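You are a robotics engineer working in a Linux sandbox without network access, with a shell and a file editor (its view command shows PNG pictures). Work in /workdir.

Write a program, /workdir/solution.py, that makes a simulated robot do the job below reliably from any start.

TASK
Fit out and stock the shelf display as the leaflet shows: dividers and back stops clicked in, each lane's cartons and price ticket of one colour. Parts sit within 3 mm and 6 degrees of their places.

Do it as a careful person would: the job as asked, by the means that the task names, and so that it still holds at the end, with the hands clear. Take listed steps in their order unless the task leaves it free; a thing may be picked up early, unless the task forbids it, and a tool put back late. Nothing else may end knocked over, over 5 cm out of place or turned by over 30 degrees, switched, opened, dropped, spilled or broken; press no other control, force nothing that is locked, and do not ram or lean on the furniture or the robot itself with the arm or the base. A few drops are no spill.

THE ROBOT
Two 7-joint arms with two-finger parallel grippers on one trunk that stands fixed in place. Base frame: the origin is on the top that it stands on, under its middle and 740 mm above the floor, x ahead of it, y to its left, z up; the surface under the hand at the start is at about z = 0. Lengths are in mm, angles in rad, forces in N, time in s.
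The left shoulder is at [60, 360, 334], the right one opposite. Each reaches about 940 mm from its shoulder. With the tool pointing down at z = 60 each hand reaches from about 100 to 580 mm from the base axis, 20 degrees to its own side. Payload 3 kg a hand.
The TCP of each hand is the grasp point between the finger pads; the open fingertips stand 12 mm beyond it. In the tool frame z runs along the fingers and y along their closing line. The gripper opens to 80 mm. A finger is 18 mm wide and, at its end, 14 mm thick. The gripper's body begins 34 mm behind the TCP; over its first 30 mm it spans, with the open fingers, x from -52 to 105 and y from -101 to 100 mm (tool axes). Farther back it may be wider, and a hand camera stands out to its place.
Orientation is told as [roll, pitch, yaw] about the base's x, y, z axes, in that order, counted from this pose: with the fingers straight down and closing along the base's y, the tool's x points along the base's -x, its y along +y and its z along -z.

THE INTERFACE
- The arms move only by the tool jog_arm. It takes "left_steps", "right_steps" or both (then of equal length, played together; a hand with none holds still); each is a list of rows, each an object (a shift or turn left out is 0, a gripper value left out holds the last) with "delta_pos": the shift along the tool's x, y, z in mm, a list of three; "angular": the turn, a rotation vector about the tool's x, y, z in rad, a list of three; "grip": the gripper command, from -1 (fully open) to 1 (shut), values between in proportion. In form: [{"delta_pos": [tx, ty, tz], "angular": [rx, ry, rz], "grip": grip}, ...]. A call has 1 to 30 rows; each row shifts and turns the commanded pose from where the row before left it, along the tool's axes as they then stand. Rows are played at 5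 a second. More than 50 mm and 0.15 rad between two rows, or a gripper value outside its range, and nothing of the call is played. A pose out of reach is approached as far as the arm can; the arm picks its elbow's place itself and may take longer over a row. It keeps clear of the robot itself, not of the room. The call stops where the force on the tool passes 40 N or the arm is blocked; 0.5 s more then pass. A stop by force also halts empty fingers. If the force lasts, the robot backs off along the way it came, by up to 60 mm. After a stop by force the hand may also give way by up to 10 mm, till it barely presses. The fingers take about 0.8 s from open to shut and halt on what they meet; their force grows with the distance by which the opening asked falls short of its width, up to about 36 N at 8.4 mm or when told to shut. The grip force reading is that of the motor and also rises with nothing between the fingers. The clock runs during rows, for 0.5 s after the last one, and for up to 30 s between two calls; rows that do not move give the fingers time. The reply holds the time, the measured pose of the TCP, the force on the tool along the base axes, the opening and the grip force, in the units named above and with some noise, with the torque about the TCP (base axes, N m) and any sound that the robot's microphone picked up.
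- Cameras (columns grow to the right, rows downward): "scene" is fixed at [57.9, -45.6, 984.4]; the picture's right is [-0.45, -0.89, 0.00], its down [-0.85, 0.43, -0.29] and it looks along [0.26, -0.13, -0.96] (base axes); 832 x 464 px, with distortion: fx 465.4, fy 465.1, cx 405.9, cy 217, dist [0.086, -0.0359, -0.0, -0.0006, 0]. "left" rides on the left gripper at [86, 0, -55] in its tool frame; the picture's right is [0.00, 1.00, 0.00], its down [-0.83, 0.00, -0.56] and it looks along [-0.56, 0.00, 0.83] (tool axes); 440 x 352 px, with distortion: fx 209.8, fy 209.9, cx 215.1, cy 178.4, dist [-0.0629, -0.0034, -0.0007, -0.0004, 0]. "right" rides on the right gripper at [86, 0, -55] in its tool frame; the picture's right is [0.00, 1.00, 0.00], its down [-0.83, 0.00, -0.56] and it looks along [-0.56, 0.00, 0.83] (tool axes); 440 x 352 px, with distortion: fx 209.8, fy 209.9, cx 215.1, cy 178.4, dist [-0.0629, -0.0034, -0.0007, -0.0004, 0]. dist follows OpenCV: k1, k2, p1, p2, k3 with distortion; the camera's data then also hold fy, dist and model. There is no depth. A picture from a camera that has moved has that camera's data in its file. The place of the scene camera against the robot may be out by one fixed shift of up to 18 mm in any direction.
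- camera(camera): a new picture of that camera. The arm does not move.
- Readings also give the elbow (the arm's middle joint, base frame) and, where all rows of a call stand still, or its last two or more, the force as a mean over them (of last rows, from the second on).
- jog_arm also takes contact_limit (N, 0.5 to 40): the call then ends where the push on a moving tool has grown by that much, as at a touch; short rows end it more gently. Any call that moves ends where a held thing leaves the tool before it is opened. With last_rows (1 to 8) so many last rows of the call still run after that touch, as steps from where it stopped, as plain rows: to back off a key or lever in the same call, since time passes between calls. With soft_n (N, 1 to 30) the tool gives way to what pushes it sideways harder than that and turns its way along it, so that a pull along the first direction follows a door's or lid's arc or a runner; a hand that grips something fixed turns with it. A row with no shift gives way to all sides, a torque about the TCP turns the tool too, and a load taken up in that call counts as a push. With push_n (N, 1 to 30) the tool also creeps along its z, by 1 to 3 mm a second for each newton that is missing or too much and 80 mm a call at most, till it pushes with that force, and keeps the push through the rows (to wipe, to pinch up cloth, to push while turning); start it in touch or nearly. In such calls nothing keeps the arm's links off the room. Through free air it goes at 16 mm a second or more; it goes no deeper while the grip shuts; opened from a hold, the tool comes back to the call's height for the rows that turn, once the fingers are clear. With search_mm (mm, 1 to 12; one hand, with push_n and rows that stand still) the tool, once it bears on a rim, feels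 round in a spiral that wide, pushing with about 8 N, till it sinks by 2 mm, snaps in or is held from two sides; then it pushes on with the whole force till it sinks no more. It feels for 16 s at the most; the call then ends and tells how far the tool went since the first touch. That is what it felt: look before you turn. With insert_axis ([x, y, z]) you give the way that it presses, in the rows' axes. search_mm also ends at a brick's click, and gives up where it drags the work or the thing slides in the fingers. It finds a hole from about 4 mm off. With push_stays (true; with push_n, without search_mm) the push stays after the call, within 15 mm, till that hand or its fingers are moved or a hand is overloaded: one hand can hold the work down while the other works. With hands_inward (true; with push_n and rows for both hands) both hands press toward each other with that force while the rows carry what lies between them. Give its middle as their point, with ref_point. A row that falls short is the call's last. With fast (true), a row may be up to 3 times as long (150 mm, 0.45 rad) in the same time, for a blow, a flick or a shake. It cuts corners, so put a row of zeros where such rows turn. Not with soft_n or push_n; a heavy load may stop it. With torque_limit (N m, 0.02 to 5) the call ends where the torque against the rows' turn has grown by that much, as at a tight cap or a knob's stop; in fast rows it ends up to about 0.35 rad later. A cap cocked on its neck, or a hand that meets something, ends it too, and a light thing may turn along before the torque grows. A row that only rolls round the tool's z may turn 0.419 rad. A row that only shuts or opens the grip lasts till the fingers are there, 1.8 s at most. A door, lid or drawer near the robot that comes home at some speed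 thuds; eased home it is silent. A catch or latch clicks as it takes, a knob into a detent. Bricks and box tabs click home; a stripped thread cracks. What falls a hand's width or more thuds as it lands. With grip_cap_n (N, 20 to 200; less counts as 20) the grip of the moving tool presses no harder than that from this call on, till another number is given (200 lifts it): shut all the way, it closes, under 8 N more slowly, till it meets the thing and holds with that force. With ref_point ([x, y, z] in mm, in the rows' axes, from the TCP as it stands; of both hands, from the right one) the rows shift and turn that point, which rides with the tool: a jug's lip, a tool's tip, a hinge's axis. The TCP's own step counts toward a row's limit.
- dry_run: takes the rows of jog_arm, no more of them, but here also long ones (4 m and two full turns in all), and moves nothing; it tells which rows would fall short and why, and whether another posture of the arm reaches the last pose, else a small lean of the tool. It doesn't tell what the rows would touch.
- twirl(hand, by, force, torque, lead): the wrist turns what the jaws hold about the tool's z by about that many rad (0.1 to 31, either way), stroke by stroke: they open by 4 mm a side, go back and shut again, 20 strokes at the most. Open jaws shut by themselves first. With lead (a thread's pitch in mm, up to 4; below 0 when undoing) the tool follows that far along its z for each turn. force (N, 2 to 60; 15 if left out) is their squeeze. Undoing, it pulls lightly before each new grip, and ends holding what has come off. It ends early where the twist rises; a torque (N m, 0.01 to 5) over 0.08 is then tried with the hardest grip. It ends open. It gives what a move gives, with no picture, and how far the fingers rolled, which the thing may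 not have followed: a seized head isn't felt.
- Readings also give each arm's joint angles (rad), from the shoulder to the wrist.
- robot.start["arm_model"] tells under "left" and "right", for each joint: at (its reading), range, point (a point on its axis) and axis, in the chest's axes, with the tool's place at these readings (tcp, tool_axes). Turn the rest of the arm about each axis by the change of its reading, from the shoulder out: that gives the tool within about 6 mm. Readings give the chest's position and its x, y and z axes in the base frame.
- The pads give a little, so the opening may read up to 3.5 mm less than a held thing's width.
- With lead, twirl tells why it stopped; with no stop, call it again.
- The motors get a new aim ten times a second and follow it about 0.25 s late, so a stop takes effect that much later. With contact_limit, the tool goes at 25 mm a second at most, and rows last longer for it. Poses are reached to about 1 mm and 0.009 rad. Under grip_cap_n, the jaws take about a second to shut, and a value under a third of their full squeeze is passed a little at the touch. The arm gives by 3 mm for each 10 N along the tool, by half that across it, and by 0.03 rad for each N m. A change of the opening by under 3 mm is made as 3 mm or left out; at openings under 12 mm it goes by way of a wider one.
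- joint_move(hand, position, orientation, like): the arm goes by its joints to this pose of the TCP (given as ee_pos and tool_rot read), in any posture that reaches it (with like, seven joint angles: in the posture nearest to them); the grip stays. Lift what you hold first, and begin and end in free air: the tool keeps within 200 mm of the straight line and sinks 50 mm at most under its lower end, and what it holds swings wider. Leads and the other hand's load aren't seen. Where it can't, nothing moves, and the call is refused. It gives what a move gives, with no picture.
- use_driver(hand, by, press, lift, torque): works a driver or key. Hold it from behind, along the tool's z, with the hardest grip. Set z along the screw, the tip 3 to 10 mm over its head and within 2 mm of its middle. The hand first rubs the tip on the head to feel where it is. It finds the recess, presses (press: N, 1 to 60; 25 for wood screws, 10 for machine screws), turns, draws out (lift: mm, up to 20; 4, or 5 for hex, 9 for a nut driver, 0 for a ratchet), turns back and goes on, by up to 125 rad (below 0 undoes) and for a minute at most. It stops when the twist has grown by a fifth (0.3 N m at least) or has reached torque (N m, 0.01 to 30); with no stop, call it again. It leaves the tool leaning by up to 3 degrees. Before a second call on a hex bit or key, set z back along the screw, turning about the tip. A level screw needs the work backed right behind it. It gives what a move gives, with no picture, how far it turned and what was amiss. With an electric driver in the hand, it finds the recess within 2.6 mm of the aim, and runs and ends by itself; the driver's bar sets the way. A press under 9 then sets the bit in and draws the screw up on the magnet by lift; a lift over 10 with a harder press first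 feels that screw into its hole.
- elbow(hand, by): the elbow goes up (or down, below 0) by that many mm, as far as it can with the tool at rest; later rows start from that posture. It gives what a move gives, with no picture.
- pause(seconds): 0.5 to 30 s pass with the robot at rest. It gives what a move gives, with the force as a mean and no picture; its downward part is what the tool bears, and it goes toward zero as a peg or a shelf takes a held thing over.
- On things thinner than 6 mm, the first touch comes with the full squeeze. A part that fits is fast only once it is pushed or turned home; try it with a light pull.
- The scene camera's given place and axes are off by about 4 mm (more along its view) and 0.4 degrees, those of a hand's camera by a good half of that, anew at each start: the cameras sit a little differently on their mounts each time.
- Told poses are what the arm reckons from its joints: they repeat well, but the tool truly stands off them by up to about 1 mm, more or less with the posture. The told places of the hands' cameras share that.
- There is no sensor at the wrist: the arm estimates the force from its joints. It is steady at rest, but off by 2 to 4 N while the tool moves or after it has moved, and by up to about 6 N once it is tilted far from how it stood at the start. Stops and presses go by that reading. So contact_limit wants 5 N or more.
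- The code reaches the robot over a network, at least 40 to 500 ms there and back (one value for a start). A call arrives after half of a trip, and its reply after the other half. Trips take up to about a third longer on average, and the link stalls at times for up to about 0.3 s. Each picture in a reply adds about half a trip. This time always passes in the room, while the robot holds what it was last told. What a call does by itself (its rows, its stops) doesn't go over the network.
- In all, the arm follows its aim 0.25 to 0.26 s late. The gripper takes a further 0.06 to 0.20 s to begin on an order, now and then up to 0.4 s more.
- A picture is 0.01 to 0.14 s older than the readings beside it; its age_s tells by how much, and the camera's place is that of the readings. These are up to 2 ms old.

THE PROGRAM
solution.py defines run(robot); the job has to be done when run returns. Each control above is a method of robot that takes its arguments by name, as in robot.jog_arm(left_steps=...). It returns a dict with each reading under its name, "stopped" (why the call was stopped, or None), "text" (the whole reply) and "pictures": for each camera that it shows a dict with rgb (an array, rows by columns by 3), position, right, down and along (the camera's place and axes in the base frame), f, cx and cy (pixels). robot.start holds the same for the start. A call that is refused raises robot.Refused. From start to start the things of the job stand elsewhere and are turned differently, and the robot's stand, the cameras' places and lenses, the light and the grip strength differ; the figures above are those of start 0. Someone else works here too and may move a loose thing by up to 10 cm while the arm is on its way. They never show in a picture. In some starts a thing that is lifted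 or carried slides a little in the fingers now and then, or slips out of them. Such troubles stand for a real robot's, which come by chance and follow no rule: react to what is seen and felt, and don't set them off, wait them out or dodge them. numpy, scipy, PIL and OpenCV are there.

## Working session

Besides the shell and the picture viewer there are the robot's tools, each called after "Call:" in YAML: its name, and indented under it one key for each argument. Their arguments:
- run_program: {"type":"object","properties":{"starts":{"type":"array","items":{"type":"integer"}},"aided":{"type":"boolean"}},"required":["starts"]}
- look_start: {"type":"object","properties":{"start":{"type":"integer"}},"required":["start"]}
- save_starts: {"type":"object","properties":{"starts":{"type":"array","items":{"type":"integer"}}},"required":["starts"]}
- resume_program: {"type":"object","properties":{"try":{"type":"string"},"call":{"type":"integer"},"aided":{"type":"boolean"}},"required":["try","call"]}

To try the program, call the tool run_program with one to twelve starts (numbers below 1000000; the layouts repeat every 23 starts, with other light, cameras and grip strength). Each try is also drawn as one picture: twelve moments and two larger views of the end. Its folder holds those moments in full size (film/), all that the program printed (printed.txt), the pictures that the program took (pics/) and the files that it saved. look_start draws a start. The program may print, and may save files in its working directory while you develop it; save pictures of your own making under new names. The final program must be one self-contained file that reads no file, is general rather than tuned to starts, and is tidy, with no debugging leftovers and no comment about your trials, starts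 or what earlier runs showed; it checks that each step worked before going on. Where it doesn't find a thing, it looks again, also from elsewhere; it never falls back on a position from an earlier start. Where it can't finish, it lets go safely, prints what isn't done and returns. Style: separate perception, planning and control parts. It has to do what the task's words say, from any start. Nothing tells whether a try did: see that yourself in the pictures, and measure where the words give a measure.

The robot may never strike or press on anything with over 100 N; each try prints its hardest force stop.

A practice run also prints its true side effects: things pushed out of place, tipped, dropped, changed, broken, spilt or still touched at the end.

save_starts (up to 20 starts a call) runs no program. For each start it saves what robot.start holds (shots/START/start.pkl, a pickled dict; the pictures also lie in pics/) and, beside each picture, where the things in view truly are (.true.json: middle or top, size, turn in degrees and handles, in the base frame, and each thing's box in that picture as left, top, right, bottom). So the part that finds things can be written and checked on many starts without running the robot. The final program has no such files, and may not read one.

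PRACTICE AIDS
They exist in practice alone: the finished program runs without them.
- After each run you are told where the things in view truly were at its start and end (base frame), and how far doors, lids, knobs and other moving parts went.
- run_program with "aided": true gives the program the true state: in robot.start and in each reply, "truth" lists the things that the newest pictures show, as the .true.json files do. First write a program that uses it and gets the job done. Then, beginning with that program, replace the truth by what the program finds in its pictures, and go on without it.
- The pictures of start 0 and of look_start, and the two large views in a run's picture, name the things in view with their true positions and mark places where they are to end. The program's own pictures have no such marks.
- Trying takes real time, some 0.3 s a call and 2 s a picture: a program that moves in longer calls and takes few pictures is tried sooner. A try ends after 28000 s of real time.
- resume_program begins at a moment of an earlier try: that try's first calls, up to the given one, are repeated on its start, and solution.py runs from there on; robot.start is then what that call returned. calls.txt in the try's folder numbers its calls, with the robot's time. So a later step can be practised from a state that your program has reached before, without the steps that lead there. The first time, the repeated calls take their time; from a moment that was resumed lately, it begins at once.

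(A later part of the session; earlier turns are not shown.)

```bash
cd /workdir; cat src/e_zwatch.py src/c_edges.py
```

```text
# =============================================================================
# PERCEPTION: keeping up with what moves
# =============================================================================

ENOUGH_EDGES = 30
FOUND = 0.15  # the least score of a part that is found anew
NEIGHBOURHOOD = 190.0
FREE_STANDING = [(STOP, "purple")] + [(CARTON, colour) for colour in LANE_COLOURS]


@dataclass
class Sighting(Fit):
    """A part's fit, and how well the colours bear it out; that is 0 for pale parts."""
    tint: float

    def is_above(self, match):
        return self.seen >= ENOUGH_EDGES and self.match >= match

    def is_below(self, match):
        return self.seen >= ENOUGH_EDGES and self.match < match

    def is_gone(self):
        return self.is_below(0.25) and self.tint <= 0


class Watch:
    """Keeps what is known of the workplace in step with new pictures."""

    def __init__(self, place):
        self.place = place

    def locate(self, part, views, doubt, free=False):
        """Fits a part near its known pose; one that does not stand squarely, or is `free`, may also tilt."""
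        kind, where, others = part.kind, part.pose, self.place.things([part])
        doubts = (doubt, doubt, 2 * doubt / kind.size[:2].max(), min(doubt, 4.0), *[min(doubt / 35, 0.12)] * 2)
        count = 6 if free or where[2, 2] < 0.99999 else 3
        for _ in range(4 if count == 6 else 1):
            found = fit(part.edges, kind.boxes, where, views, doubts[:count], ALL_MOVES[:count], others)
            where, is_steady = found.pose, not differ(kind, where, found.pose, 1.0, 0.03)
            if is_steady:
                break
        tint = 0.0 if part.colour == "white" else agreement(views, kind, part.colour, where, others)
        return Sighting(where if free else self._settled(kind, where), found.match, found.seen, tint)

    def _settled(self, kind, where):
        """The pose in which the part rests squarely on what is under it, if that is near."""
        rest, middle = kind.rest_of(where), apply(where, kind.middle)
        square = flat_pose(0, 0, yaw_of(where @ inverse(rest)), self.place.floor_at(middle) or 0.0) @ rest
        square = shifted(square, (middle - apply(square, kind.middle)) * (1, 1, 0))
        return where if differ(kind, where, square, 1.8, 0.06) else square

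    def locate_base(self, views, doubt):
        """The base's pose as these pictures give it, its height included; None if they show that it is not there."""
        place = self.place
        fixed = [part for part in place.parts if part.seat and part.kind.clicks]
        edges = Edges.joined([BASE_EDGES] + [part.edges.at(part.seat.pose) for part in fixed])
        body = Boxes.joined([BASE_BOXES] + [part.kind.boxes.at(part.seat.pose) for part in fixed])
        others = Boxes.joined(part.boxes() for part in place.parts if part not in fixed)
        near, far = (fit(edges, body, place.base, views, (by, by, by / 120, 0.8), LEVEL_MOVES, others) for by in (1.5, doubt))
        found = far if far.match > 1.15 * near.match else near
        if found.seen < 2 * ENOUGH_EDGES:
            return place.base
        if found.match < 0.3:
            return None
        place.move_base(found.pose)
        return found.pose

    def locate_held(self, part, held, view):
        """A part's pose in the tool's frame. One picture tells little of its distance, but it slides only downward."""
        (x, y, z), tcp, where = view.tool[:3, :3].T, view.tool[:3, 3], view.tool @ held

        def fitted(guess, direction, shift, turn):
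            moves = np.array([[*direction, 0, 0, 0], [0, 0, 0, *y], [*y, 0, 0, 0], [0, 0, 0, *x], [0, 0, 0, *z]])
            return fit(part.edges, part.kind.boxes, guess, [view], (shift, turn, 0.8, 0.012, 0.012), moves, pivot=tcp)

        down = unit(y * y[2] - Z)
        still = fitted(where, unit(np.cross(y, apply(where, part.kind.middle) - view.eye)), 1.5, 0.02)
        slid = max((fitted(shifted(where, by * down), down, 4.0, 0.15) for by in (3, 10, 17)), key=lambda one: one.match)
        lead = 0.0 if differ(part.kind, where, still.pose, 1.4, 0.04) else 0.1
        return inverse(view.tool) @ (slid if slid.match > still.match + lead else still).pose

    def locate_offered(self, part, where, view, giving):
        """The pose of a part that the other hand holds out."""
        return fit(part.edges, part.kind.boxes, where, [view], (3, 3, 0.03, 3, 0.03, 0.03), ALL_MOVES, giving).pose

    def surprises(self, view, point):
        """Spots near a point where a picture misses a free-standing part, or shows one where none is known."""
        place = self.place
        spots = [part.middle() for part in place.parts if (part.kind, part.colour) in FREE_STANDING and not part.seat
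                 and is_near(part.middle(), point) and self.locate(part, [view], 4.0).is_gone()]
        rest = view.without(Boxes.joined(part.boxes() for part in place.parts).grown(6.0))
        for _, colour in FREE_STANDING:
            patches = cv2.morphologyEx((rest.votes(colour) > 0.8).astype(np.uint8), cv2.MORPH_OPEN, np.ones((7, 7)))
            _, _, stats, centres = cv2.connectedComponentsWithStats(patches)
            for area, centre in zip(stats[1:, cv2.CC_STAT_AREA], centres[1:]):
                spot = view.at_height(centre, 30.0)
                size = area * (np.linalg.norm(spot - view.eye) / view.focal[0]) ** 2
                if size > 700 and is_near(spot, point) and place.is_open_ground(spot):
                    spots.append(spot)
        return spots

    def update(self, views, point):
        """Goes by pictures from several sides of a point: finds the base and the parts there anew."""
        place = self.place
        if self.locate_base(views, 8.0) is None:
            where = find_base(views)
            if where is not None:
                place.move_base(where)
                place.base_home = place.base
        sightings = {part: self.locate(part, views, 6.0, free=bool(part.seat))
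                     for part in place.parts if is_near(part.middle(), point, 50.0)}
        for part, found in sightings.items():
            if found.is_above(0.45) and (not part.seat or differ(part.kind, part.pose, found.pose, 3.0, 0.1)):
                place.note(part, found.pose)
        doubtful = {part: found for part, found in sightings.items()
                    if found.is_gone() or found.is_below(0.45) and not part.seat and part.colour != "white"}
        unseen = [part for part in place.parts if (part.kind, part.colour) in FREE_STANDING and not part.seat
                  and not (part in sightings and sightings[part].seen >= ENOUGH_EDGES)]
        for part in self._search(views, doubtful, unseen):
            if part in doubtful and doubtful[part].is_gone() and doubtful[part].is_below(0.15):
                place.lose(part)

    def _search(self, views, doubtful, unseen):
        """Looks for lost and doubtful parts wherever no other is known; returns those that were not found."""
        place, sought = self.place, self.place.lost + list(doubtful) + unseen
        known = Boxes.joined(part.boxes() for part in place.parts if part not in doubtful)
        views = [view.without(known.grown(3.0)) for view in views]
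        for kind, colour in dict.fromkeys((part.kind, part.colour) for part in sought):
            for score, where in find_loose(views, kind, colour, kind.rests, place.floor_at, known):
                owners = [part for part in sought if (part.kind, part.colour) == (kind, colour)]
                if not owners or not place.is_open_ground(where[:3, 3]) or kind.boxes.at(where).gap(known) < -3:
                    continue
                part = min(owners, key=lambda one: misplacement(kind, one.pose, where)[0] + 500 * (one in unseen))
                to_beat = 1.3 * doubtful[part].match * doubtful[part].tint if part in doubtful else 0.0
                if score > max(to_beat, FOUND * (1 + (part in unseen))):
                    sought.remove(part)
                    if not part.seat or differ(kind, part.pose, where, 3.0, 0.1):
                        place.note(part, where)
        return sought


def is_near(spot, point, more=0.0):
    return np.linalg.norm((spot - point)[:2]) < NEIGHBOURHOOD + more


def differ(kind, a, b, distance, angle):
    """Whether two poses of a part lie farther apart than this."""
    return bool(np.any(np.array(misplacement(kind, a, b)) > (distance, angle)))


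# =============================================================================
# PERCEPTION: pictures, and fitting edge models to them
# =============================================================================

# Cues say how the inside of an edge differs from its outside, as weights on log R, G, B; the fourth number says
# how much an edge counts that differs in some other way.
CUE = {"dark": (-0.33, -0.34, -0.33, 0), "light": (0.33, 0.34, 0.33, 0), "grey": (-1.0, 0.0, 1.0, 0),
       "white": (-0.3, 0.3, 0.9, 0), "shaded": (-0.3, 0.3, 0.9, 0.8), "purple": (0.5, -1.5, 1.0, 0),
       "blue": (-1.0, 0.0, 1.0, 0), "green": (-1.0, 1.4, -0.4, 0), "orange": (1.5, -1.0, -0.5, 0),
       "yellow": (0.2, 0.8, -1.0, 0)}
PROFILE_STEP = 0.5
PALM_SLOPE = 0.71  # in a hand's picture the palm begins this many focal lengths below the centre


class Edges:
    """Points on a model's edges, with the normals of the two faces that meet there.

    An edge is looked for where it is the model's outline; a crease also where it borders a face that looks up."""

    FIELDS = ("point", "along", "first", "second", "cue", "crease")

    def __init__(self, point, along, first, second, cue, crease):
        self.point, self.along, self.first, self.second = point, along, first, second
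        self.cue, self.crease = cue, crease

    @staticmethod
    def line(a, b, first, second, cue, step=2.5, crease=False, inset=1.0):
        a, b = np.array(a, float), np.array(b, float)
        length = np.linalg.norm(b - a)
        count = max(1, int(round(length / step)))
        share = (inset + (np.arange(count) + 0.5) / count * (length - 2 * inset)) / length
        same = [np.tile(np.asarray(v, float), (count, 1)) for v in (unit(b - a), unit(first), unit(second), CUE[cue])]
        return Edges(a + share[:, None] * (b - a), *same, np.full(count, crease))

    @staticmethod
    def prism(profile, half_width, cue, step=2.5):
        """A counter-clockwise (y, z) profile drawn out along x."""
        profile = np.array(profile, float)
        sides = np.roll(profile, -1, 0) - profile
        normals = unit(np.stack([0 * sides[:, 0], sides[:, 1], -sides[:, 0]], 1))
        lines = []
        for k, (corner, side, normal) in enumerate(zip(profile, sides, normals)):
            found = [([x, *corner], [x, *(corner + side)], normal, x * X) for x in (-half_width, half_width)]
            if normals[k - 1] @ normal < 0.9 and np.cross(normals[k - 1], normal)[0] > 0:
                found.append(([-half_width, *corner], [half_width, *corner], normal, normals[k - 1]))
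            lines += [Edges.line(*entry, cue, step, crease=True) for entry in found]
        return Edges.joined(lines)

    @staticmethod
    def joined(sets):
        sets = list(sets)
        return Edges(*(np.concatenate([getattr(s, key) for s in sets]) for key in Edges.FIELDS))

    def __len__(self):
        return len(self.point)

    def __add__(self, other):
        return Edges.joined([self, other])

    def __getitem__(self, which):
        return Edges(*(getattr(self, key)[which] for key in Edges.FIELDS))

    def at(self, where):
        turn = where[:3, :3].T
        return Edges(apply(where, self.point), self.along @ turn, self.first @ turn, self.second @ turn,
                     self.cue, self.crease)


def ramp(value, low, high):
    return np.clip((value - low) / (high - low), 0, 1)


# How well a pixel fits each colour: u = log(R/G), v = log(B/G), light is measured against the bench's.
WOOD = np.array([0.19, -0.30])
COLOURS = {
    "wood": lambda u, v, light: ramp(np.hypot(u - WOOD[0], v - WOOD[1]), 0.2, 0.12),
    "blue": lambda u, v, light: ramp(v + 0.3 * u, 0.08, 0.22) * ramp(u + 0.25 * v, 0.14, 0.04),
    "purple": lambda u, v, light: ramp(v + u, 0.25, 0.45) * ramp(u, -0.02, 0.08) * ramp(v, 0.05, 0.2),
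    "green": lambda u, v, light: ramp(u, 0.1, -0.12) * ramp(v, -0.1, -0.22) * ramp(v + u, -0.85, -0.7) ** (u > -0.2),
    "yellow": lambda u, v, light: ramp(v, -0.65, -0.95) * ramp(u, -0.2, -0.05) * ramp(u, 0.36, 0.26),
    "orange": lambda u, v, light: ramp(u, 0.28, 0.39) * ramp(v, -0.28, -0.4),
    "grey": lambda u, v, light: ramp(np.hypot(u + 0.06, v - 0.06), 0.3, 0.2),
    "white": lambda u, v, light: ramp(np.hypot(u, v), 0.22, 0.12) * ramp(light, 0.6, 0.95),
}


class View:
    """A hand camera's picture, with the camera's pose and how the robot stood."""

    def __init__(self, picture, hand=None, opening=FULL_OPENING, joints=None):
        self.rgb = np.ascontiguousarray(picture["rgb"])
        self.smooth = cv2.GaussianBlur(self.rgb.astype(np.float32), (0, 0), 0.6)
        left, _, right = np.linalg.svd(np.array([picture["right"], picture["down"], picture["along"]], float).T)
        self.camera = pose(picture["position"], left @ right)
        self.focal = np.array([picture["f"], picture.get("fy", picture["f"])], float)
        self.centre = np.array([picture["cx"], picture["cy"]], float)
        self.lens = np.array(picture.get("dist", np.zeros(5)), float)
        self.hand, self.opening, self.joints, self.tool = hand, opening, joints, None
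        self.depth = np.full(self.rgb.shape[:2], np.inf, np.float32)
        self._tints, self._shares, self._votes = None, {}, {}

    @property
    def eye(self):
        return self.camera[:3, 3]

    def pixels(self, points):
        """Where points appear; those behind the camera or far outside its field land outside the picture."""
        local = (np.asarray(points, float) - self.eye) @ self.camera[:3, :3]
        flat = local[..., :2] / np.maximum(local[..., 2:], 1.0)
        x, y = flat[..., 0], flat[..., 1]
        r2 = np.minimum(x * x + y * y, 2.2)
        k1, k2, p1, p2, k3 = self.lens
        tangential = np.stack([2 * p1 * x * y + p2 * (r2 + 2 * x * x), p1 * (r2 + 2 * y * y) + 2 * p2 * x * y], -1)
        radial = 1 + k1 * r2 + k2 * r2 ** 2 + k3 * r2 ** 3
        return (flat * radial[..., None] + tangential * (r2 < 2.2)[..., None]) * self.focal + self.centre

    def at_height(self, pixels, z):
        """The points at height z that the pixels show."""
        pixels = np.asarray(pixels, float)
        flat = cv2.undistortPointsIter(((pixels - self.centre) / self.focal).reshape(-1, 1, 2), np.eye(3), self.lens,
                                       None, None, (cv2.TERM_CRITERIA_COUNT, 20, 0)).reshape(pixels.shape)
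        rays = np.concatenate([flat, np.ones(flat.shape[:-1] + (1,))], -1) @ self.camera[:3, :3].T
        return self.eye + rays * (z - self.eye[2]) / np.minimum(rays[..., 2:], -1e-3)

    def paint(self, image, outline, value=1.0, origin=(0, 0)):
        """Fills the convex hull of some points in an image whose first pixel is the picture's `origin`."""
        corners = np.clip(self.pixels(outline) - origin, -3000, 3000)
        hull = cv2.convexHull(np.round(corners * 8).astype(np.int32))
        cv2.fillConvexPoly(image, hull, float(value), cv2.LINE_8, 3)

    def mount_at(self, mount):
        """Sets the camera on its tool, and notes how far it sees before the robot is in its way."""
        self.camera = self.tool @ mount
        shapes = list(finger_boxes(self.opening).grown(0.7).at(self.tool).corners())
        circle = rot_z(np.arange(12) * np.pi / 6)[:, :, 0]
        for hand in HANDS:
            beyond = SPHERE_LINK < (HAND_LINK - 1 if hand == self.hand else HAND_LINK + 1)
            for middle, radius in zip(sphere_places(hand, self.joints[hand])[beyond], SPHERES[beyond, 3]):
                across = np.linalg.svd((middle - self.eye)[None])[2][[1, 2, 0]]
                shapes.append(middle + 1.1 * radius * circle @ across)
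        self.depth[:] = np.inf
        for distance, shape in sorted(((np.linalg.norm(s.mean(0) - self.eye), s) for s in shapes), key=lambda e: -e[0]):
            if ((shape - self.eye) @ self.camera[:3, 2]).min() > 5:
                self.paint(self.depth, shape, distance)
        self.depth[int(self.centre[1] + PALM_SLOPE * self.focal[1]):] = 0

    def without(self, boxes):
        """The same view with these boxes blanked out."""
        blanked = copy.copy(self)
        blanked.depth = self.depth.copy()
        for outline in boxes.corners():
            if ((outline - self.eye) @ self.camera[:3, 2]).min() > 5:
                self.paint(blanked.depth, outline, 0.0)
        return blanked

    def shows(self, points, others=None, border=3):
        """Which points lie in the picture, hidden neither by the robot nor by the other boxes."""
        pixels = self.pixels(points)
        seen = ((pixels > border) & (pixels < np.array(self.rgb.shape[1::-1]) - 1 - border)).all(-1)
        seen &= (points - self.eye) @ self.camera[:3, 2] > 15
        column, row = np.round(pixels[seen]).astype(int).T
        seen[seen] = np.linalg.norm(points[seen] - self.eye, axis=-1) < self.depth[row, column]
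        if others is not None:
            seen[seen] = ~others.blocks(self.eye, points[seen])
        return seen

    def share(self, colour):
        """For each pixel how well it fits a colour, once the picture is balanced on the bench's wood."""
        if self._tints is None:
            log = np.log(self.smooth + 6)
            tint, light = log[..., ::2] - log[..., 1:2], self.smooth[..., 1]
            some, wood = tint[::3, ::3], WOOD
            for _ in range(3):
                near = np.linalg.norm(some - wood, axis=-1) < 0.15
                wood = (some[near].sum(0) + 300 * WOOD) / (near.sum() + 300)
            tint = tint + (WOOD - wood).astype(np.float32)
            self._tints = tint[..., 0], tint[..., 1], light / np.median(np.append(light[::3, ::3][near], 90))
        if colour not in self._shares:
            self._shares[colour] = COLOURS[colour](*self._tints).astype(np.float32)
        return self._shares[colour]

    def votes(self, colour):
        """For each pixel: 1 for the colour and for print within it, -1 for the bench, little for the rest."""
        if colour not in self._votes:
            share, wood = cv2.morphologyEx(self.share(colour), cv2.MORPH_CLOSE, np.ones((5, 5))), self.share("wood")
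            outlines, _ = cv2.findContours((share > 0.5).astype(np.uint8), cv2.RETR_EXTERNAL, cv2.CHAIN_APPROX_SIMPLE)
            share = np.maximum(share, cv2.drawContours(np.zeros_like(share), outlines, -1, 1.0, -1) * (1 - wood))
            self._votes[colour] = share - (1 - share) * (0.25 + 0.75 * wood)
        return self._votes[colour] * np.isinf(self.depth)

    def share_at(self, colour, points):
        return sampled(self.share(colour), self.pixels(points))


def sampled(image, pixels, how=cv2.INTER_LINEAR):
    grid = np.asarray(pixels, np.float32).reshape(-1, pixels.shape[-2], 2)
    found = cv2.remap(image, grid[..., 0], grid[..., 1], how, borderMode=cv2.BORDER_REPLICATE)
    return found.reshape(pixels.shape[:-1] + image.shape[2:])


class Traces:
    """How strongly a picture shows an edge across each visible point of a model, at each offset in pixels."""

    def __init__(self, view, edges, others=None, reach=6.0):
        to_eye = unit(view.eye - edges.point)
        facing = np.stack([(edges.first * to_eye).sum(1), (edges.second * to_eye).sum(1)], 1)
        outline = (facing.max(1) > 0.03) & (facing.min(1) < 0)
        upward = np.stack([edges.first[:, 2], edges.second[:, 2]], 1)
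        crease = edges.crease & (facing.min(1) >= 0) & (upward.max(1) > 0.45)
        self.index = np.nonzero(outline | crease)[0]
        self.index = self.index[view.shows(edges.point[self.index], others)]
        edges, crease = edges[self.index], crease[self.index]
        first_shown = np.where(crease, upward[self.index].argmax(1), facing[self.index].argmax(1))[:, None] == 0
        self.view, self.point = view, edges.point
        self.offsets = np.arange(-reach, reach + 1e-6, PROFILE_STEP)
        self.pixel = view.pixels(edges.point)
        along = unit(view.pixels(edges.point + 0.3 * edges.along) - self.pixel)
        self.across = along[:, ::-1] * [1, -1]
        if not len(edges):
            self.strength = self.slope = np.zeros((0, len(self.offsets)))
            return
        shown = np.where(first_shown, edges.first, edges.second)
        other = np.where(first_shown, edges.second, edges.first)
        inward = unit(shown * (shown * other).sum(1, keepdims=True) - other)
        side = ((view.pixels(edges.point + 0.3 * inward) - self.pixel) * self.across).sum(1)
        self.across *= np.where(side > 0, -1.0, 1.0)[:, None]

        wide = np.arange(-reach - 1.5, reach + 1.5 + 1e-6, PROFILE_STEP)
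        line = self.pixel[:, None] + wide[None, :, None] * self.across[:, None]
        profile = sum(sampled(view.smooth, line + k * along[:, None], cv2.INTER_CUBIC) for k in (-1.2, 0, 1.2)) / 3
        self.slope = np.linalg.norm(profile[:, 4:-2] - profile[:, 2:-4], axis=-1)
        contrast = self.slope / (np.linalg.norm(profile[:, 3:-3], axis=-1) + 40)
        log = np.log(np.maximum(profile, 0) + 12)
        agrees = ((log[:, :-6] - log[:, 6:]) * edges.cue[:, None, :3]).sum(-1)
        same_hue = crease & (np.abs(edges.cue[:, :3].sum(1)) < 0.1)
        gate = np.clip(agrees / 0.14, np.maximum(0.5 * same_hue, edges.cue[:, 3])[:, None], 1)
        self.strength = gate * contrast ** 2 / (contrast ** 2 + 0.05 ** 2)

    def __len__(self):
        return len(self.index)

    def nearest(self, spread):
        """Offset and strength of the best edge near each point."""
        slope, rows = self.slope, np.arange(len(self))
        peak = np.zeros(slope.shape, bool)
        peak[:, 1:-1] = (slope[:, 1:-1] >= slope[:, :-2]) & (slope[:, 1:-1] > slope[:, 2:])
        merit = peak * self.strength * np.sqrt(slope) * np.exp(-0.5 * (self.offsets / spread) ** 2)
        k = np.clip(merit.argmax(1), 1, slope.shape[1] - 2)
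        low, middle, high = slope[rows, k - 1], slope[rows, k], slope[rows, k + 1]
        nudge = np.clip(0.5 * (low - high) / np.minimum(low - 2 * middle + high, -1e-6), -0.5, 0.5)
        return self.offsets[k] + nudge * PROFILE_STEP, self.strength[rows, k] * peak[rows, k]

    def merit(self, offsets):
        """The summed strength for each row of offsets."""
        blurred = cv2.GaussianBlur(self.strength, (7, 1), 1.5) if len(self) else self.strength
        column = np.clip(np.round((offsets - self.offsets[0]) / PROFILE_STEP).astype(int) + 1, 0, len(self.offsets) + 1)
        return np.pad(blurred, ((0, 0), (1, 1)))[np.arange(len(self)), column].sum(-1)

    def matched(self, tolerance=1.0):
        offset, strength = self.nearest(tolerance)
        return strength * np.exp(-0.5 * (offset / tolerance) ** 2)

    def sensitivity(self, pivot):
        """Pixels across the edge for each mm of shift and each rad of turn about the pivot: shape (points, 6)."""
        shift = np.stack([((self.view.pixels(self.point + 0.1 * axis) - self.pixel) * self.across).sum(1) / 0.1
                          for axis in np.eye(3)], 1)
        return np.hstack([shift, np.cross(self.point - pivot, shift)])


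def robust_weights(offset, strength, spread):
    return strength / (1 + (offset / (0.6 * spread)) ** 2) ** 2


def moved(where, change, pivot=None):
    """The pose after a shift and a turn (six numbers, base axes) about a pivot."""
    pivot = where[:3, 3] if pivot is None else pivot
    return pose(pivot + change[:3]) @ pose(turn=rot_of(change[3:])) @ pose(-pivot) @ where


FLAT_MOVES = np.eye(6)[[0, 1, 5]]
LEVEL_MOVES = np.eye(6)[[0, 1, 5, 2]]
ALL_MOVES = np.eye(6)[[0, 1, 5, 2, 3, 4]]


@dataclass
class Fit:
    """A fitted pose, the share of the model's edges that the pictures bear out, and how many were in view."""
    pose: np.ndarray
    match: float
    seen: int


def fit(edges, body, guess, views, doubt, moves=FLAT_MOVES, others=Boxes(), pivot=None):
    """Moves a model till its edges lie on the pictures'; `doubt` is how far the guess may be off along each move."""
    doubt, amount = np.array(doubt, float), np.zeros(len(moves))
    pivot = apply(guess, edges.point.mean(0)) if pivot is None else pivot
    views = [view for view in views if view.shows(apply(guess, edges.point[::7])).any()]

    def traced(reach):
        where = moved(guess, amount @ moves, pivot)
        placed, blocking = edges.at(where), others + body.at(where)
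        for view in views:
            traces = Traces(view, placed, blocking, reach(view))
            yield traces, traces.sensitivity(pivot + (amount @ moves)[:3]) @ moves.T

    if not views:
        return Fit(guess, 0.0, 0)
    found = list(traced(lambda view: np.ceil(3 + 1.5 * doubt[0] * view.focal[0] / np.linalg.norm(pivot - view.eye))))
    slopes = np.vstack([slope for _, slope in found] + [np.zeros(len(moves))])
    steps = np.clip(np.ceil(doubt * np.percentile(np.abs(slopes), 80, axis=0) / 1.5), 1, 9).astype(int)
    trials = grid_of(*[np.linspace(-1, 1, 2 * n + 1) if k < 3 else [0.0] for k, n in enumerate(steps)])
    merit = sum(traces.merit((trials * doubt) @ slope.T) for traces, slope in found)
    amount = trials[(merit * (1 - 0.06 * (trials ** 2).sum(1))).argmax()] * doubt
    for spread in (2.5, 1.8, 1.2, 1.0):
        square, pull = np.diag(4 / doubt ** 2), -4 * amount / doubt ** 2
        for traces, slope in traced(lambda view: 5):
            offset, strength = traces.nearest(spread)
            weight = robust_weights(offset, strength, spread)
            square, pull = square + slope.T @ (slope * weight[:, None]), pull + slope.T @ (weight * offset)
        amount += np.linalg.solve(square, pull)
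    matched = np.concatenate([traces.matched() for traces, _ in traced(lambda view: 3)])
    return Fit(moved(guess, amount @ moves, pivot), matched.sum() / max(len(matched), 10), len(matched))
```

```bash
cd /workdir; cat src/d_models.py src/h_rig.py src/i_arms.py src/l_job.py
```

```text
# =============================================================================
# THE KIT: shapes of its parts, each upright on its origin with its front toward -y
# =============================================================================

PLATE = 7.0  # thickness of the base's plate
BOARD = 8.0  # thickness of the boards that the parts come on
CLIP_HEIGHT = 8.0
PITCH = 66.0
LANES = PITCH * np.array([-1, 0, 1])
DIVIDER_PLACES = PITCH * np.array([-1.5, -0.5, 0.5, 1.5])
HEADER_ROW, STOP_ROW, CARTON_ROWS, FENCE_ROW, TICKET_ROW = 86.0, 34.0, (-2.5, -39.5), -64.0, -88.0
LANE_COLOURS = ("blue", "orange", "green")
HALF_TURN = pose(turn=rot_z(np.pi))
BLEED = 0.3  # how far a bright background eats into a dark block's outline


def base_model():
    """The base's edges and boxes: a plate with walled sockets, which narrow from their mouths to the parts' size."""
    lines, spans = [], [(-113, 113, -98, 98, 0, PLATE)]
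    floor, mouth, outer = 0.45, 1.5, 3.5

    def wall(a, b, outward, height, corners=(0, 0), free=True):
        a, b, outward = np.array([*a, PLATE]), np.array([*b, PLATE]), np.array([*outward, 0.0])
        for facing, low, high in ((-outward, floor, mouth), (outward, outer, outer))[:1 + free]:
            for shift, cue in ((low * outward, "dark"), (high * outward + height * Z, "light")):
                lines.append(Edges.line(a + shift, b + shift, facing, -Z, cue))
        along = outer * unit(b - a)
        spans.append(np.column_stack([a - corners[0] * along + mouth * outward,
                                      b + corners[1] * along + outer * outward + height * Z]).ravel())

    def slot(x, y, kind, free_ends=True):
        length, width = kind.size[:2] / 2
        for side in (-1, 1):
            wall((x - length, y + side * width), (x + length, y + side * width), (0, side), kind.rim)
            wall((x + side * length, y - width), (x + side * length, y + width), (side, 0), kind.rim, (1, 1), free_ends)

    def seat(x, closed, open_end, kind, free_sides=True):
        width, back = kind.size[0] / 2, np.sign(closed - open_end)
        wall((x - width, closed), (x + width, closed), (0, back), kind.rim)
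        for side in (-1, 1):
            inner = x + side * width
            wall((inner, closed), (inner, open_end), (side, 0), kind.rim, (1, 0), free_sides or abs(inner) > 100)

    for x in DIVIDER_PLACES:
        seat(x, 70, 58, DIVIDER)
        seat(x, -70, -58, DIVIDER, False)
    for x in LANES:
        seat(x, STOP_ROW + 17, STOP_ROW - 17, STOP)
        slot(x, FENCE_ROW, FENCE, False)
        slot(x, TICKET_ROW, TICKET)
    slot(0, HEADER_ROW, HEADER)
    for side in (-1, 1):
        lines.append(Edges.line((-113, side * 98, PLATE - 0.5), (113, side * 98, PLATE - 0.5), Z, side * Y, "grey", 4))
        lines.append(Edges.line((side * 113, -98, PLATE - 0.5), (side * 113, 98, PLATE - 0.5), Z, side * X, "grey", 4))
    return Edges.joined(lines), Boxes.spanning(*spans)


def pad_edges(opening):
    """The outline of the dark finger pads, in the tool's frame."""
    lines = []
    for side in (-1, 1):
        corners = [(x, 0.3 + side * (opening / 2 + y), z) for x, y, z in
                   ((-9.0, 2, -5.4), (-9.0, 8.36, -5.4), (8.6, 9.44, -4.5), (8.6, 9.27, 9.5), (8.6, 1.5, 9.5))]
        faces = ((-Z, -X), (-Z, side * Y), (X, side * Y), (X, Z))
        lines += [Edges.line(a, b, *pair, "dark", step=1.5) for a, b, pair in zip(corners, corners[1:], faces)]
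    return Edges.joined(lines)


def leaflet_model():
    """The outline of the leaning A3 sheet and of its view from above, and the room that its stand takes."""
    lines = []
    for (left, right, low, high), cue in (((-210, 210, 0, 297), "grey"), (LEAFLET_PLAN, "dark")):
        corners = [(left, high, 0), (left, low, 0), (right, low, 0), (right, high, 0)]
        for a, b, side in zip(corners, corners[1:], (-X, -Y, X)):
            lines.append(Edges.line(a, b, Z, side, cue, crease=True, step=6))
    boxes = Boxes.spanning((-212, 212, 0, 300, -12, 2)).at(LEAFLET_SHEET)
    boxes += Boxes.spanning(*[(-212, 212, 10 + 0.577 * high, 215, 0, high) for high in (70, 140, 210)])
    return Edges.joined(lines).at(LEAFLET_SHEET), boxes


class Kind:
    """A kind of part. `outline` gives its edges for a colour, and `sides` the turns that lay it on its other faces."""

    def __init__(self, name, size, rim, colours, boxes=None, outline=None, sides=(), reversible=True, clicks=False):
        self.name, self.size, self.rim, self.colours, self.clicks = name, np.array(size, float), rim, colours, clicks
        self.middle = self.size[2] / 2 * Z
        self.boxes = boxes or Boxes(self.middle, self.size / 2)
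        self.edges = {colour: (outline or self._block)(colour) for colour in colours}
        self.skin = self.boxes.skin(4.0 if max(size) < 100 else 8.0)
        self.likenesses = [np.eye(4), HALF_TURN] if reversible else [np.eye(4)]
        self.rests = [np.eye(4)]
        for turn in sides:
            lying = pose(-turn @ self.middle, turn)
            self.rests.append(shifted(lying, -self.boxes.at(lying).corners()[..., 2].min() * Z))

    def rest_of(self, where):
        """The rest that is most like a pose, but for a turn about the vertical and for the part's symmetries."""
        rests = [rest @ like for rest in self.rests for like in self.likenesses]
        return max(rests, key=lambda rest: rest[2, :3] @ where[2, :3])

    def _block(self, colour):
        x, y, z = self.size / (2, 2, 1) - BLEED * (self.size[1] > 10)
        return Edges.prism([(-y, 0), (y, 0), (y, z), (-y, z)], x, colour, 2.5 if x < 50 else 5)


def stop_outline(colour):
    return (Edges.prism([(-17, 0), (17, 0), (17, 6), (-13, 6), (-13, 58), (-17, 58)], 18, colour, 2.0)
            + Edges.prism([(-13, 6), (13, 6), (-13, 37.5)], 1.7, colour, 3.0))


def fence_outline(colour):
    """Only a fence's top is sure to look bright; its ends count for more, as they alone may show from above."""
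    ends = [Edges.line((x, -1.5, 38), (x, 1.5, 38), Z, x * X, colour, 0.5, True, 0.6) for x in (-22, 22)]
    block = Edges.prism([(-1.5, 0), (1.5, 0), (1.5, 38), (-1.5, 38)], 22, colour)
    block.cue[block.point[:, 2] < 37.9] = CUE["shaded"]
    return Edges.joined([block, *ends])


QUARTER = np.pi / 2
DIVIDER = Kind("divider", (7, 140, 50), 10, ("white",),
               Boxes.spanning((-3.5, 3.5, 0, 70, 0, 50), (-3.5, 3.5, -70, 0, 0, 27))
               + Boxes.spanning((-3.5, 3.5, 0, 73.7, -22, 0)).at(pose((0, -70, 27), rot_x(np.arctan2(23, 70)))),
               lambda colour: Edges.prism([(-70, 0), (70, 0), (70, 50), (0, 50), (-70, 27)], 3.5, colour, 3),
               (rot_y(QUARTER), rot_y(-QUARTER)), reversible=False, clicks=True)
STOP = Kind("back stop", (36, 34, 58), 6, ("purple",),
            Boxes.spanning((-18, 18, -17, -13, 0, 58), (-18, 18, -13, 17, 0, 6), (-2, 2, -13, 4, 6, 17),
                           (-2, 2, -13, -6, 17, 29)),
            stop_outline, (rot_x(QUARTER), rot_y(QUARTER), rot_y(-QUARTER), rot_x(-np.pi + np.arctan2(52, 30))),
            reversible=False, clicks=True)
FENCE = Kind("fence", (44, 3, 38), 10, ("white",), outline=fence_outline, sides=(rot_x(QUARTER),))
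CARTON = Kind("carton", (50, 34, 80), 0, LANE_COLOURS, sides=(rot_x(QUARTER), rot_y(QUARTER)))
TICKET = Kind("ticket", (48, 3, 30), 7, LANE_COLOURS, sides=(rot_x(QUARTER),))
HEADER = Kind("header", (200, 4, 125), 21, ("yellow",), sides=(rot_x(QUARTER),))

# Pairs of socket walls by which the base can be gripped, each with its pose on the base.
HANDLES = [(kind, flat_pose(x, y, yaw, PLATE)) for kind, y, yaw in (
    (Kind("header's slot", (18, 11, 21), 0, ("dark",)), HEADER_ROW, 0),
    (Kind("stop's seat", (18, 43, 6), 0, ("dark",)), STOP_ROW - 7, QUARTER),
    (Kind("front slots", (18, 34, 7), 0, ("dark",)), (FENCE_ROW + TICKET_ROW) / 2, 0)) for x in LANES]


@dataclass
class Holder:
    """A board with clips, and the parts that stand in them as (kind, x, y)."""
    board: tuple
    stands: list
    clips: list

    def boxes(self):
        return Boxes.spanning((*self.board, 0, BOARD), *[(*clip, BOARD, BOARD + CLIP_HEIGHT) for clip in self.clips])

    def poses(self):
        return [(kind, pose((x, y, BOARD))) for kind, x, y in self.stands]


RACK = Holder((-103, 103, -80, 166), [(DIVIDER, x, 0) for x in (-69, -23, 23, 69)] + [(HEADER, 0, 155)],
              [(x - 7, x + 7, y - 8, y + 8) for x in (-69, -23, 23, 69) for y in (-52, 52)]
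              + [(x - 10, x + 10, 149, 161) for x in (-74, 74)])
TRAY = Holder((-113, 113, -70, 93), [(kind, x, y) for kind, y in ((FENCE, 0), (TICKET, -48)) for x in (-75, 0, 75)],
              [(x - 13, x + 13, y - 5, y + 5) for x in (-75, 0, 75) for y in (0, -48)])
TRAY_STOPS = [pose((x, 66, BOARD)) for x in (-75, 0, 75)]
LEAFLET_SHEET = pose(turn=rot_x(np.pi / 3))
LEAFLET_PLAN = (61.5, 140.5, 13, 81.5)
BASE_EDGES, BASE_BOXES = base_model()
LEAFLET_EDGES, LEAFLET_BOXES = leaflet_model()
BASE_BULK = Boxes.spanning((-113, 113, -98, 98, 0, PLATE + 10), (-105, 105, 80, 92, 0, PLATE + 21))


@dataclass(eq=False)
class Seat:
    """A part's place in the base's frame; `lane` counts from the left, for parts that go by colour."""
    kind: Kind
    pose: np.ndarray
    lane: int = None

    def colour(self, lanes):
        return self.kind.colours[0] if self.lane is None else lanes[self.lane]


def lane_seats(kind, y):
    return [Seat(kind, pose((LANES[lane], y, PLATE)), lane if len(kind.colours) > 1 else None) for lane in (1, 0, 2)]


# The leaflet's steps. Within a step the middle lane comes first, which leaves the most room for the fingers.
STEPS = [[Seat(DIVIDER, pose((x, 0, PLATE))) for x in DIVIDER_PLACES],
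         lane_seats(STOP, STOP_ROW), lane_seats(FENCE, FENCE_ROW), *[lane_seats(CARTON, y) for y in CARTON_ROWS],
         lane_seats(TICKET, TICKET_ROW), [Seat(HEADER, pose((0, HEADER_ROW, PLATE)))]]
SEATS = [seat for step in STEPS for seat in step]


# =============================================================================
# CONTROL: the robot's calls
# =============================================================================

class Setback(Exception):
    """A step did not work out; the job goes on from what it knows, after a new look at `point` if that is given."""

    def __init__(self, what, point=None):
        super().__init__(what)
        self.point = point


class Rig:
    """The robot's controls in terms of poses, with its latest readings."""

    def __init__(self, robot):
        self.robot, self.reply = robot, robot.start
        self.aim = {hand: self.tool(hand) for hand in HANDS}
        self.told_mount = {hand: inverse(self.tool(hand)) @ View(robot.start["pictures"][hand]).camera
                           for hand in HANDS}
        self.mount = dict(self.told_mount)
        self.snaps = 0

    def _call(self, control, **arguments):
        reply = getattr(self.robot, control)(**arguments)
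        self.snaps += sum(line.startswith("heard") and "snap" in line for line in reply.get("text", "").splitlines())
        return reply

    def joints(self, hand):
        return np.array(self.reply[hand + "_joint angles"], float)

    def tool(self, hand):
        turn = Rotation.from_euler("xyz", self.reply[hand + "_tool_rot"]).as_matrix() @ TOOL_DOWN
        return pose(self.reply[hand + "_ee_pos"], turn)

    def opening(self, hand):
        return float(self.reply[hand + "_finger_gap"])

    def force(self, hand):
        return np.array(self.reply[hand + "_force"], float)

    def view(self, hand, picture):
        view = View(picture, hand, self.opening(hand), {side: self.joints(side) for side in HANDS})
        view.tool = view.camera @ inverse(self.told_mount[hand])
        view.mount_at(self.mount[hand])
        return view

    def look(self, hand):
        return self.view(hand, self._call("camera", camera=hand)["pictures"][hand])

    def hop(self, hand, joints):
        """A short move by the joints; tells whether the robot took it on."""
        tool = tool_pose(hand, joints)
        angles = Rotation.from_matrix(tool[:3, :3] @ TOOL_DOWN).as_euler("xyz")
        try:
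            self.reply = self._call("joint_move", hand=hand, position=tool[:3, 3].tolist(),
                                    orientation=angles.tolist(), like=joints.tolist())
        except self.robot.Refused:
            return False
        self.aim[hand] = self.tool(hand) if self.reply["stopped"] else tool
        if self.reply["stopped"]:
            raise Setback(f"the {hand} arm was {self.reply['stopped']}", self.aim[hand][:3, 3])
        return True

    def jog(self, hand, *tools, step=10.0, rest=0, **limits):
        """Moves the tool along straight lines by `step` mm a row, and tells whether it got there."""
        chain = spaced([self.aim[hand], *tools], step)
        chain += chain[-1:] * rest
        for first in range(0, len(chain) - 1, 30):
            some = chain[first:first + 31]
            self.reply = self._call("jog_arm", **{hand + "_steps": rows_along(some)}, **limits)
            self.aim[hand] = some[-1]
            if self.reply["stopped"] or "push_n" in limits:
                here = self.tool(hand)
                on_line = "row's line" in (self.reply["stopped"] or "")
                self.aim[hand] = min(spaced(some, 0.2), key=lambda tool: apart(tool, here)[0]) if on_line else here
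            if self.reply["stopped"]:
                return False
        return True

    def corrected(self, hand, tool):
        """What to aim at to reach a tool pose, given by how much the arm now lags behind its aim."""
        aim, here = self.aim[hand], self.tool(hand)
        return pose(tool[:3, 3] + aim[:3, 3] - here[:3, 3], aim[:3, :3] @ here[:3, :3].T @ tool[:3, :3])

    def set_fingers(self, hand, opening, **limits):
        command = float(np.clip(1 - 2 * opening / FULL_OPENING, -1, 1))
        self.reply = self._call("jog_arm", **{hand + "_steps": [{"grip": command}]}, **limits)


def rows_along(tools):
    changes = [inverse(a) @ b for a, b in zip(tools, tools[1:])]
    return [{"delta_pos": change[:3, 3].tolist(), "angular": rotvec_of(change[:3, :3]).tolist()} for change in changes]


# =============================================================================
# CONTROL: moving through free space and looking round
# =============================================================================

SURVEY_HEIGHT = 410.0
LONGEST_HOP = 520.0


class NoWay(Setback):
    pass


class Arms:
    """Moves one arm at a time round what is known of the workplace."""

    def __init__(self, rig, place):
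        self.rig, self.place = rig, place
        self.hold = None
        self.rng = np.random.default_rng(0)

    def load(self):
        """The boxes of the part that a hand holds."""
        return self.hold.boxes().at(self.rig.tool(self.hold.hand)) if self.hold else Boxes()

    def look(self, hand):
        """A picture in which a held part is blanked out."""
        return self.rig.look(hand).without(self.load().grown(1.0))

    def space(self, hand, height=TALLEST_PART, other=None):
        """The room for an arm that is to stay above a height."""
        obstacles, load = self.place.room(height) + self.place.things(fine=False), None
        if self.hold and self.hold.hand == hand:
            load = spheres_round(self.hold.boxes())
        elif other is None:
            obstacles += self.load()
        return Space(hand, obstacles, self.rig.joints(other_hand(hand)) if other is None else other, load)

    def go(self, hand, joints):
        """Goes to a posture, keeping above the parts as far as the way's two ends allow."""
        space, ends = self.space(hand), np.array([self.rig.joints(hand), joints])
        lowest = (sphere_places(hand, ends, space.load)[..., 2] - space.radius)[:, space.link >= 2].min()
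        way = self.space(hand, np.clip(lowest - 15, 0, TALLEST_PART)).way(*ends, self.rng)
        if way is None:
            raise NoWay(f"the {hand} arm finds no free way")
        for goal in way:
            start = self.rig.joints(hand)
            count = int(np.ceil(np.linalg.norm((goal - start) * JOINT_SWEEP) / LONGEST_HOP))
            for k in range(count):
                self._hop(hand, start + (goal - start) * (k + 1) / count)

    def _hop(self, hand, joints, halvings=2):
        """One move by the joints; if that is refused, shorter ones, and in the end rows of the tool."""
        start = self.rig.joints(hand)
        if self.rig.hop(hand, joints):
            return
        if halvings:
            self._hop(hand, (start + joints) / 2, halvings - 1)
            self._hop(hand, joints, halvings - 1)
            return
        self.rig.jog(hand, *[tool_pose(hand, q) for q in np.linspace(start, joints, 5)[1:]], step=15)
        if np.linalg.norm((self.rig.joints(hand) - joints) * JOINT_SWEEP) > 150:
            raise NoWay(f"the {hand} arm does not reach a posture")

    def rise(self, hand, height):
        """Draws the hand straight up, as far as that is within easy reach."""
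        tool, joints = self.rig.aim[hand], self.rig.joints(hand)
        for _ in range(int(np.ceil((height - tool[2, 3]) / 20))):
            joints, reached = follow(hand, joints, shifted(tool, 20 * Z))
            if not reached or limit_margin(joints) < 0.03:
                break
            tool = shifted(tool, 20 * Z)
        if tool is not self.rig.aim[hand]:
            self.rig.jog(hand, tool, step=20)

    def park(self, hand):
        if np.abs(self.rig.joints(hand) - PARKED).max() > 0.15:
            self.rise(hand, TALLEST_PART + 50)
            self.go(hand, PARKED)

    def look_from(self, hands, cameras):
        """A picture from the first of the camera poses that one of the hands can take, or None."""
        spaces = [self.space(hand, other=PARKED) for hand in hands]
        for camera, space in itertools.product(cameras, spaces):
            hand = space.hand
            joints, cost = space.rated_postures([camera @ inverse(self.rig.mount[hand])], margin=15)
            if len(joints) and cost[0] < 4:
                self.park(other_hand(hand))
                self.rise(hand, TALLEST_PART + 50)
                effort = np.linalg.norm((joints - self.rig.joints(hand)) * JOINT_SWEEP, axis=1) / 1000
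                with contextlib.suppress(NoWay):
                    self.go(hand, joints[np.argmin(cost + effort)])
                    return self.look(hand)
        return None

    def look_round(self, point, distance, headings, hands=None):
        """Pictures of a point from several sides."""
        hands = hands or nearest_hands(point[1])
        views = [self.look_from(hands, cameras_round(point, distance, heading)) for heading in headings]
        return [view for view in views if view]

    def sweep(self, columns):
        """Pictures of the bench from high up: along each column from the near side and from the far side."""
        views = []
        for hand in HANDS:
            mine = [y for y in columns if nearest_hands(y)[0] == hand]
            for x, y, heading in [(250, y, 0.0) for y in mine] + [(540, y, np.pi) for y in mine[::-1]]:
                cameras = [camera_pose((x + shift, y, SURVEY_HEIGHT), heading + turn, 0.35)
                           for shift in (0, 50, -50) for turn in (0, 0.4, -0.4)]
                views.append(self.look_from([hand], cameras))
        return [view for view in views if view]


def nearest_hands(y):
    return HANDS if y > -60 else HANDS[::-1]


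# =============================================================================
# THE JOB
# =============================================================================

MOST_SETBACKS = 10  # for each of the leaflet's steps
MOST_DRAGS = 4


class Job:
    def __init__(self, robot):
        self.rig, self.place = Rig(robot), Workplace()
        self.arms, self.watch = Arms(self.rig, self.place), Watch(self.place)
        self.handler = Handler(self.arms, self.watch)
        self.first_views = [self.rig.view(hand, robot.start["pictures"][hand]) for hand in HANDS]
        self.drags = 0

    def run(self):
        self.survey()
        self.assemble()

    def assemble(self):
        for _ in range(2):
            for k, step in enumerate(STEPS):
                self.fill(step, [seat for later in STEPS[k + 1:] for seat in later])
            self.inspect()
            if not self.place.open_seats(SEATS):
                break
        for hand in HANDS:
            self.arms.park(hand)
        for seat in self.place.open_seats(SEATS):
            print(f"Not done: the {seat.kind.name} at {seat.pose[:2, 3]} on the base.")

    def survey(self):
        rig, place, views = self.rig, self.place, self.first_views
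        self._calibrate(views, {view.hand: rough_mount(view, rig.told_mount[view.hand]) for view in views}, [])
        place.note_walls(views)
        for hand in HANDS:
            self.arms.rise(hand, TALLEST + 50)
        for first, last in ((950, 190), (1080, 310)):
            views += self.arms.sweep(place.right + np.linspace(first, last, 4))
            place.note_walls(views)
            missing = place.read_survey(views)
            if not missing:
                break
        self._calibrate(views, rig.mount, place.marks())
        place.read_survey(views)

    def _calibrate(self, views, mounts, marks):
        self.rig.mount = calibrate(views, mounts, marks, self.place.things() if marks else Boxes())
        for view in views:
            view.mount_at(self.rig.mount[view.hand])

    def fill(self, step, later_seats):
        place, setbacks, rescuing = self.place, 0, True
        for _ in range(6 * len(step) + MOST_SETBACKS):
            seats = place.open_seats(step)
            if self.arms.hold:
                way = way_to_leave(place, self.arms.hold) if self.arms.hold.tries < 10 else None
                done = self.attempt(self.handler.leave, *way) if way else self.attempt(self.handler.let_go)
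            elif not seats or setbacks >= MOST_SETBACKS:
                return
            elif self.drags < MOST_DRAGS and (drag := base_drag(place)):
                self.drags += 1
                done = self.attempt(self.handler.drag, *drag)
            else:
                carry = rescuing and early_carry(place, seats, later_seats)
                rescuing = bool(carry)
                carry = carry or next_carry(place, seats)
                if carry is None:
                    return
                done = self.attempt(self.handler.carry, carry)
            setbacks += not done

    def attempt(self, action, *arguments):
        """Tries an action; after a setback the hands draw back and the cameras look again."""
        try:
            action(*arguments)
            return True
        except Setback as setback:
            print(setback)
            point = setback.point
        for _ in range(3):
            try:
                self.handler.check_hold()
                self.handler.withdraw()
                if point is not None:
                    self.look_again(point)
                break
            except Setback as setback:
                print(setback)
                point = point if setback.point is None else setback.point
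        return False

    def look_again(self, point):
        place, point = self.place, np.array([*point[:2], 30.0])
        views = self.arms.look_round(point, 290, (0.0, 2.1, -2.1))
        self.watch.update(views, point)
        if place.lost:
            views += self.arms.sweep(place.right + np.linspace(950, 190, 4))
            self.watch.update(views, point)

    def inspect(self):
        self.look_again(self.place.base[:3, 3])


def run(robot):
    Job(robot).run()
```

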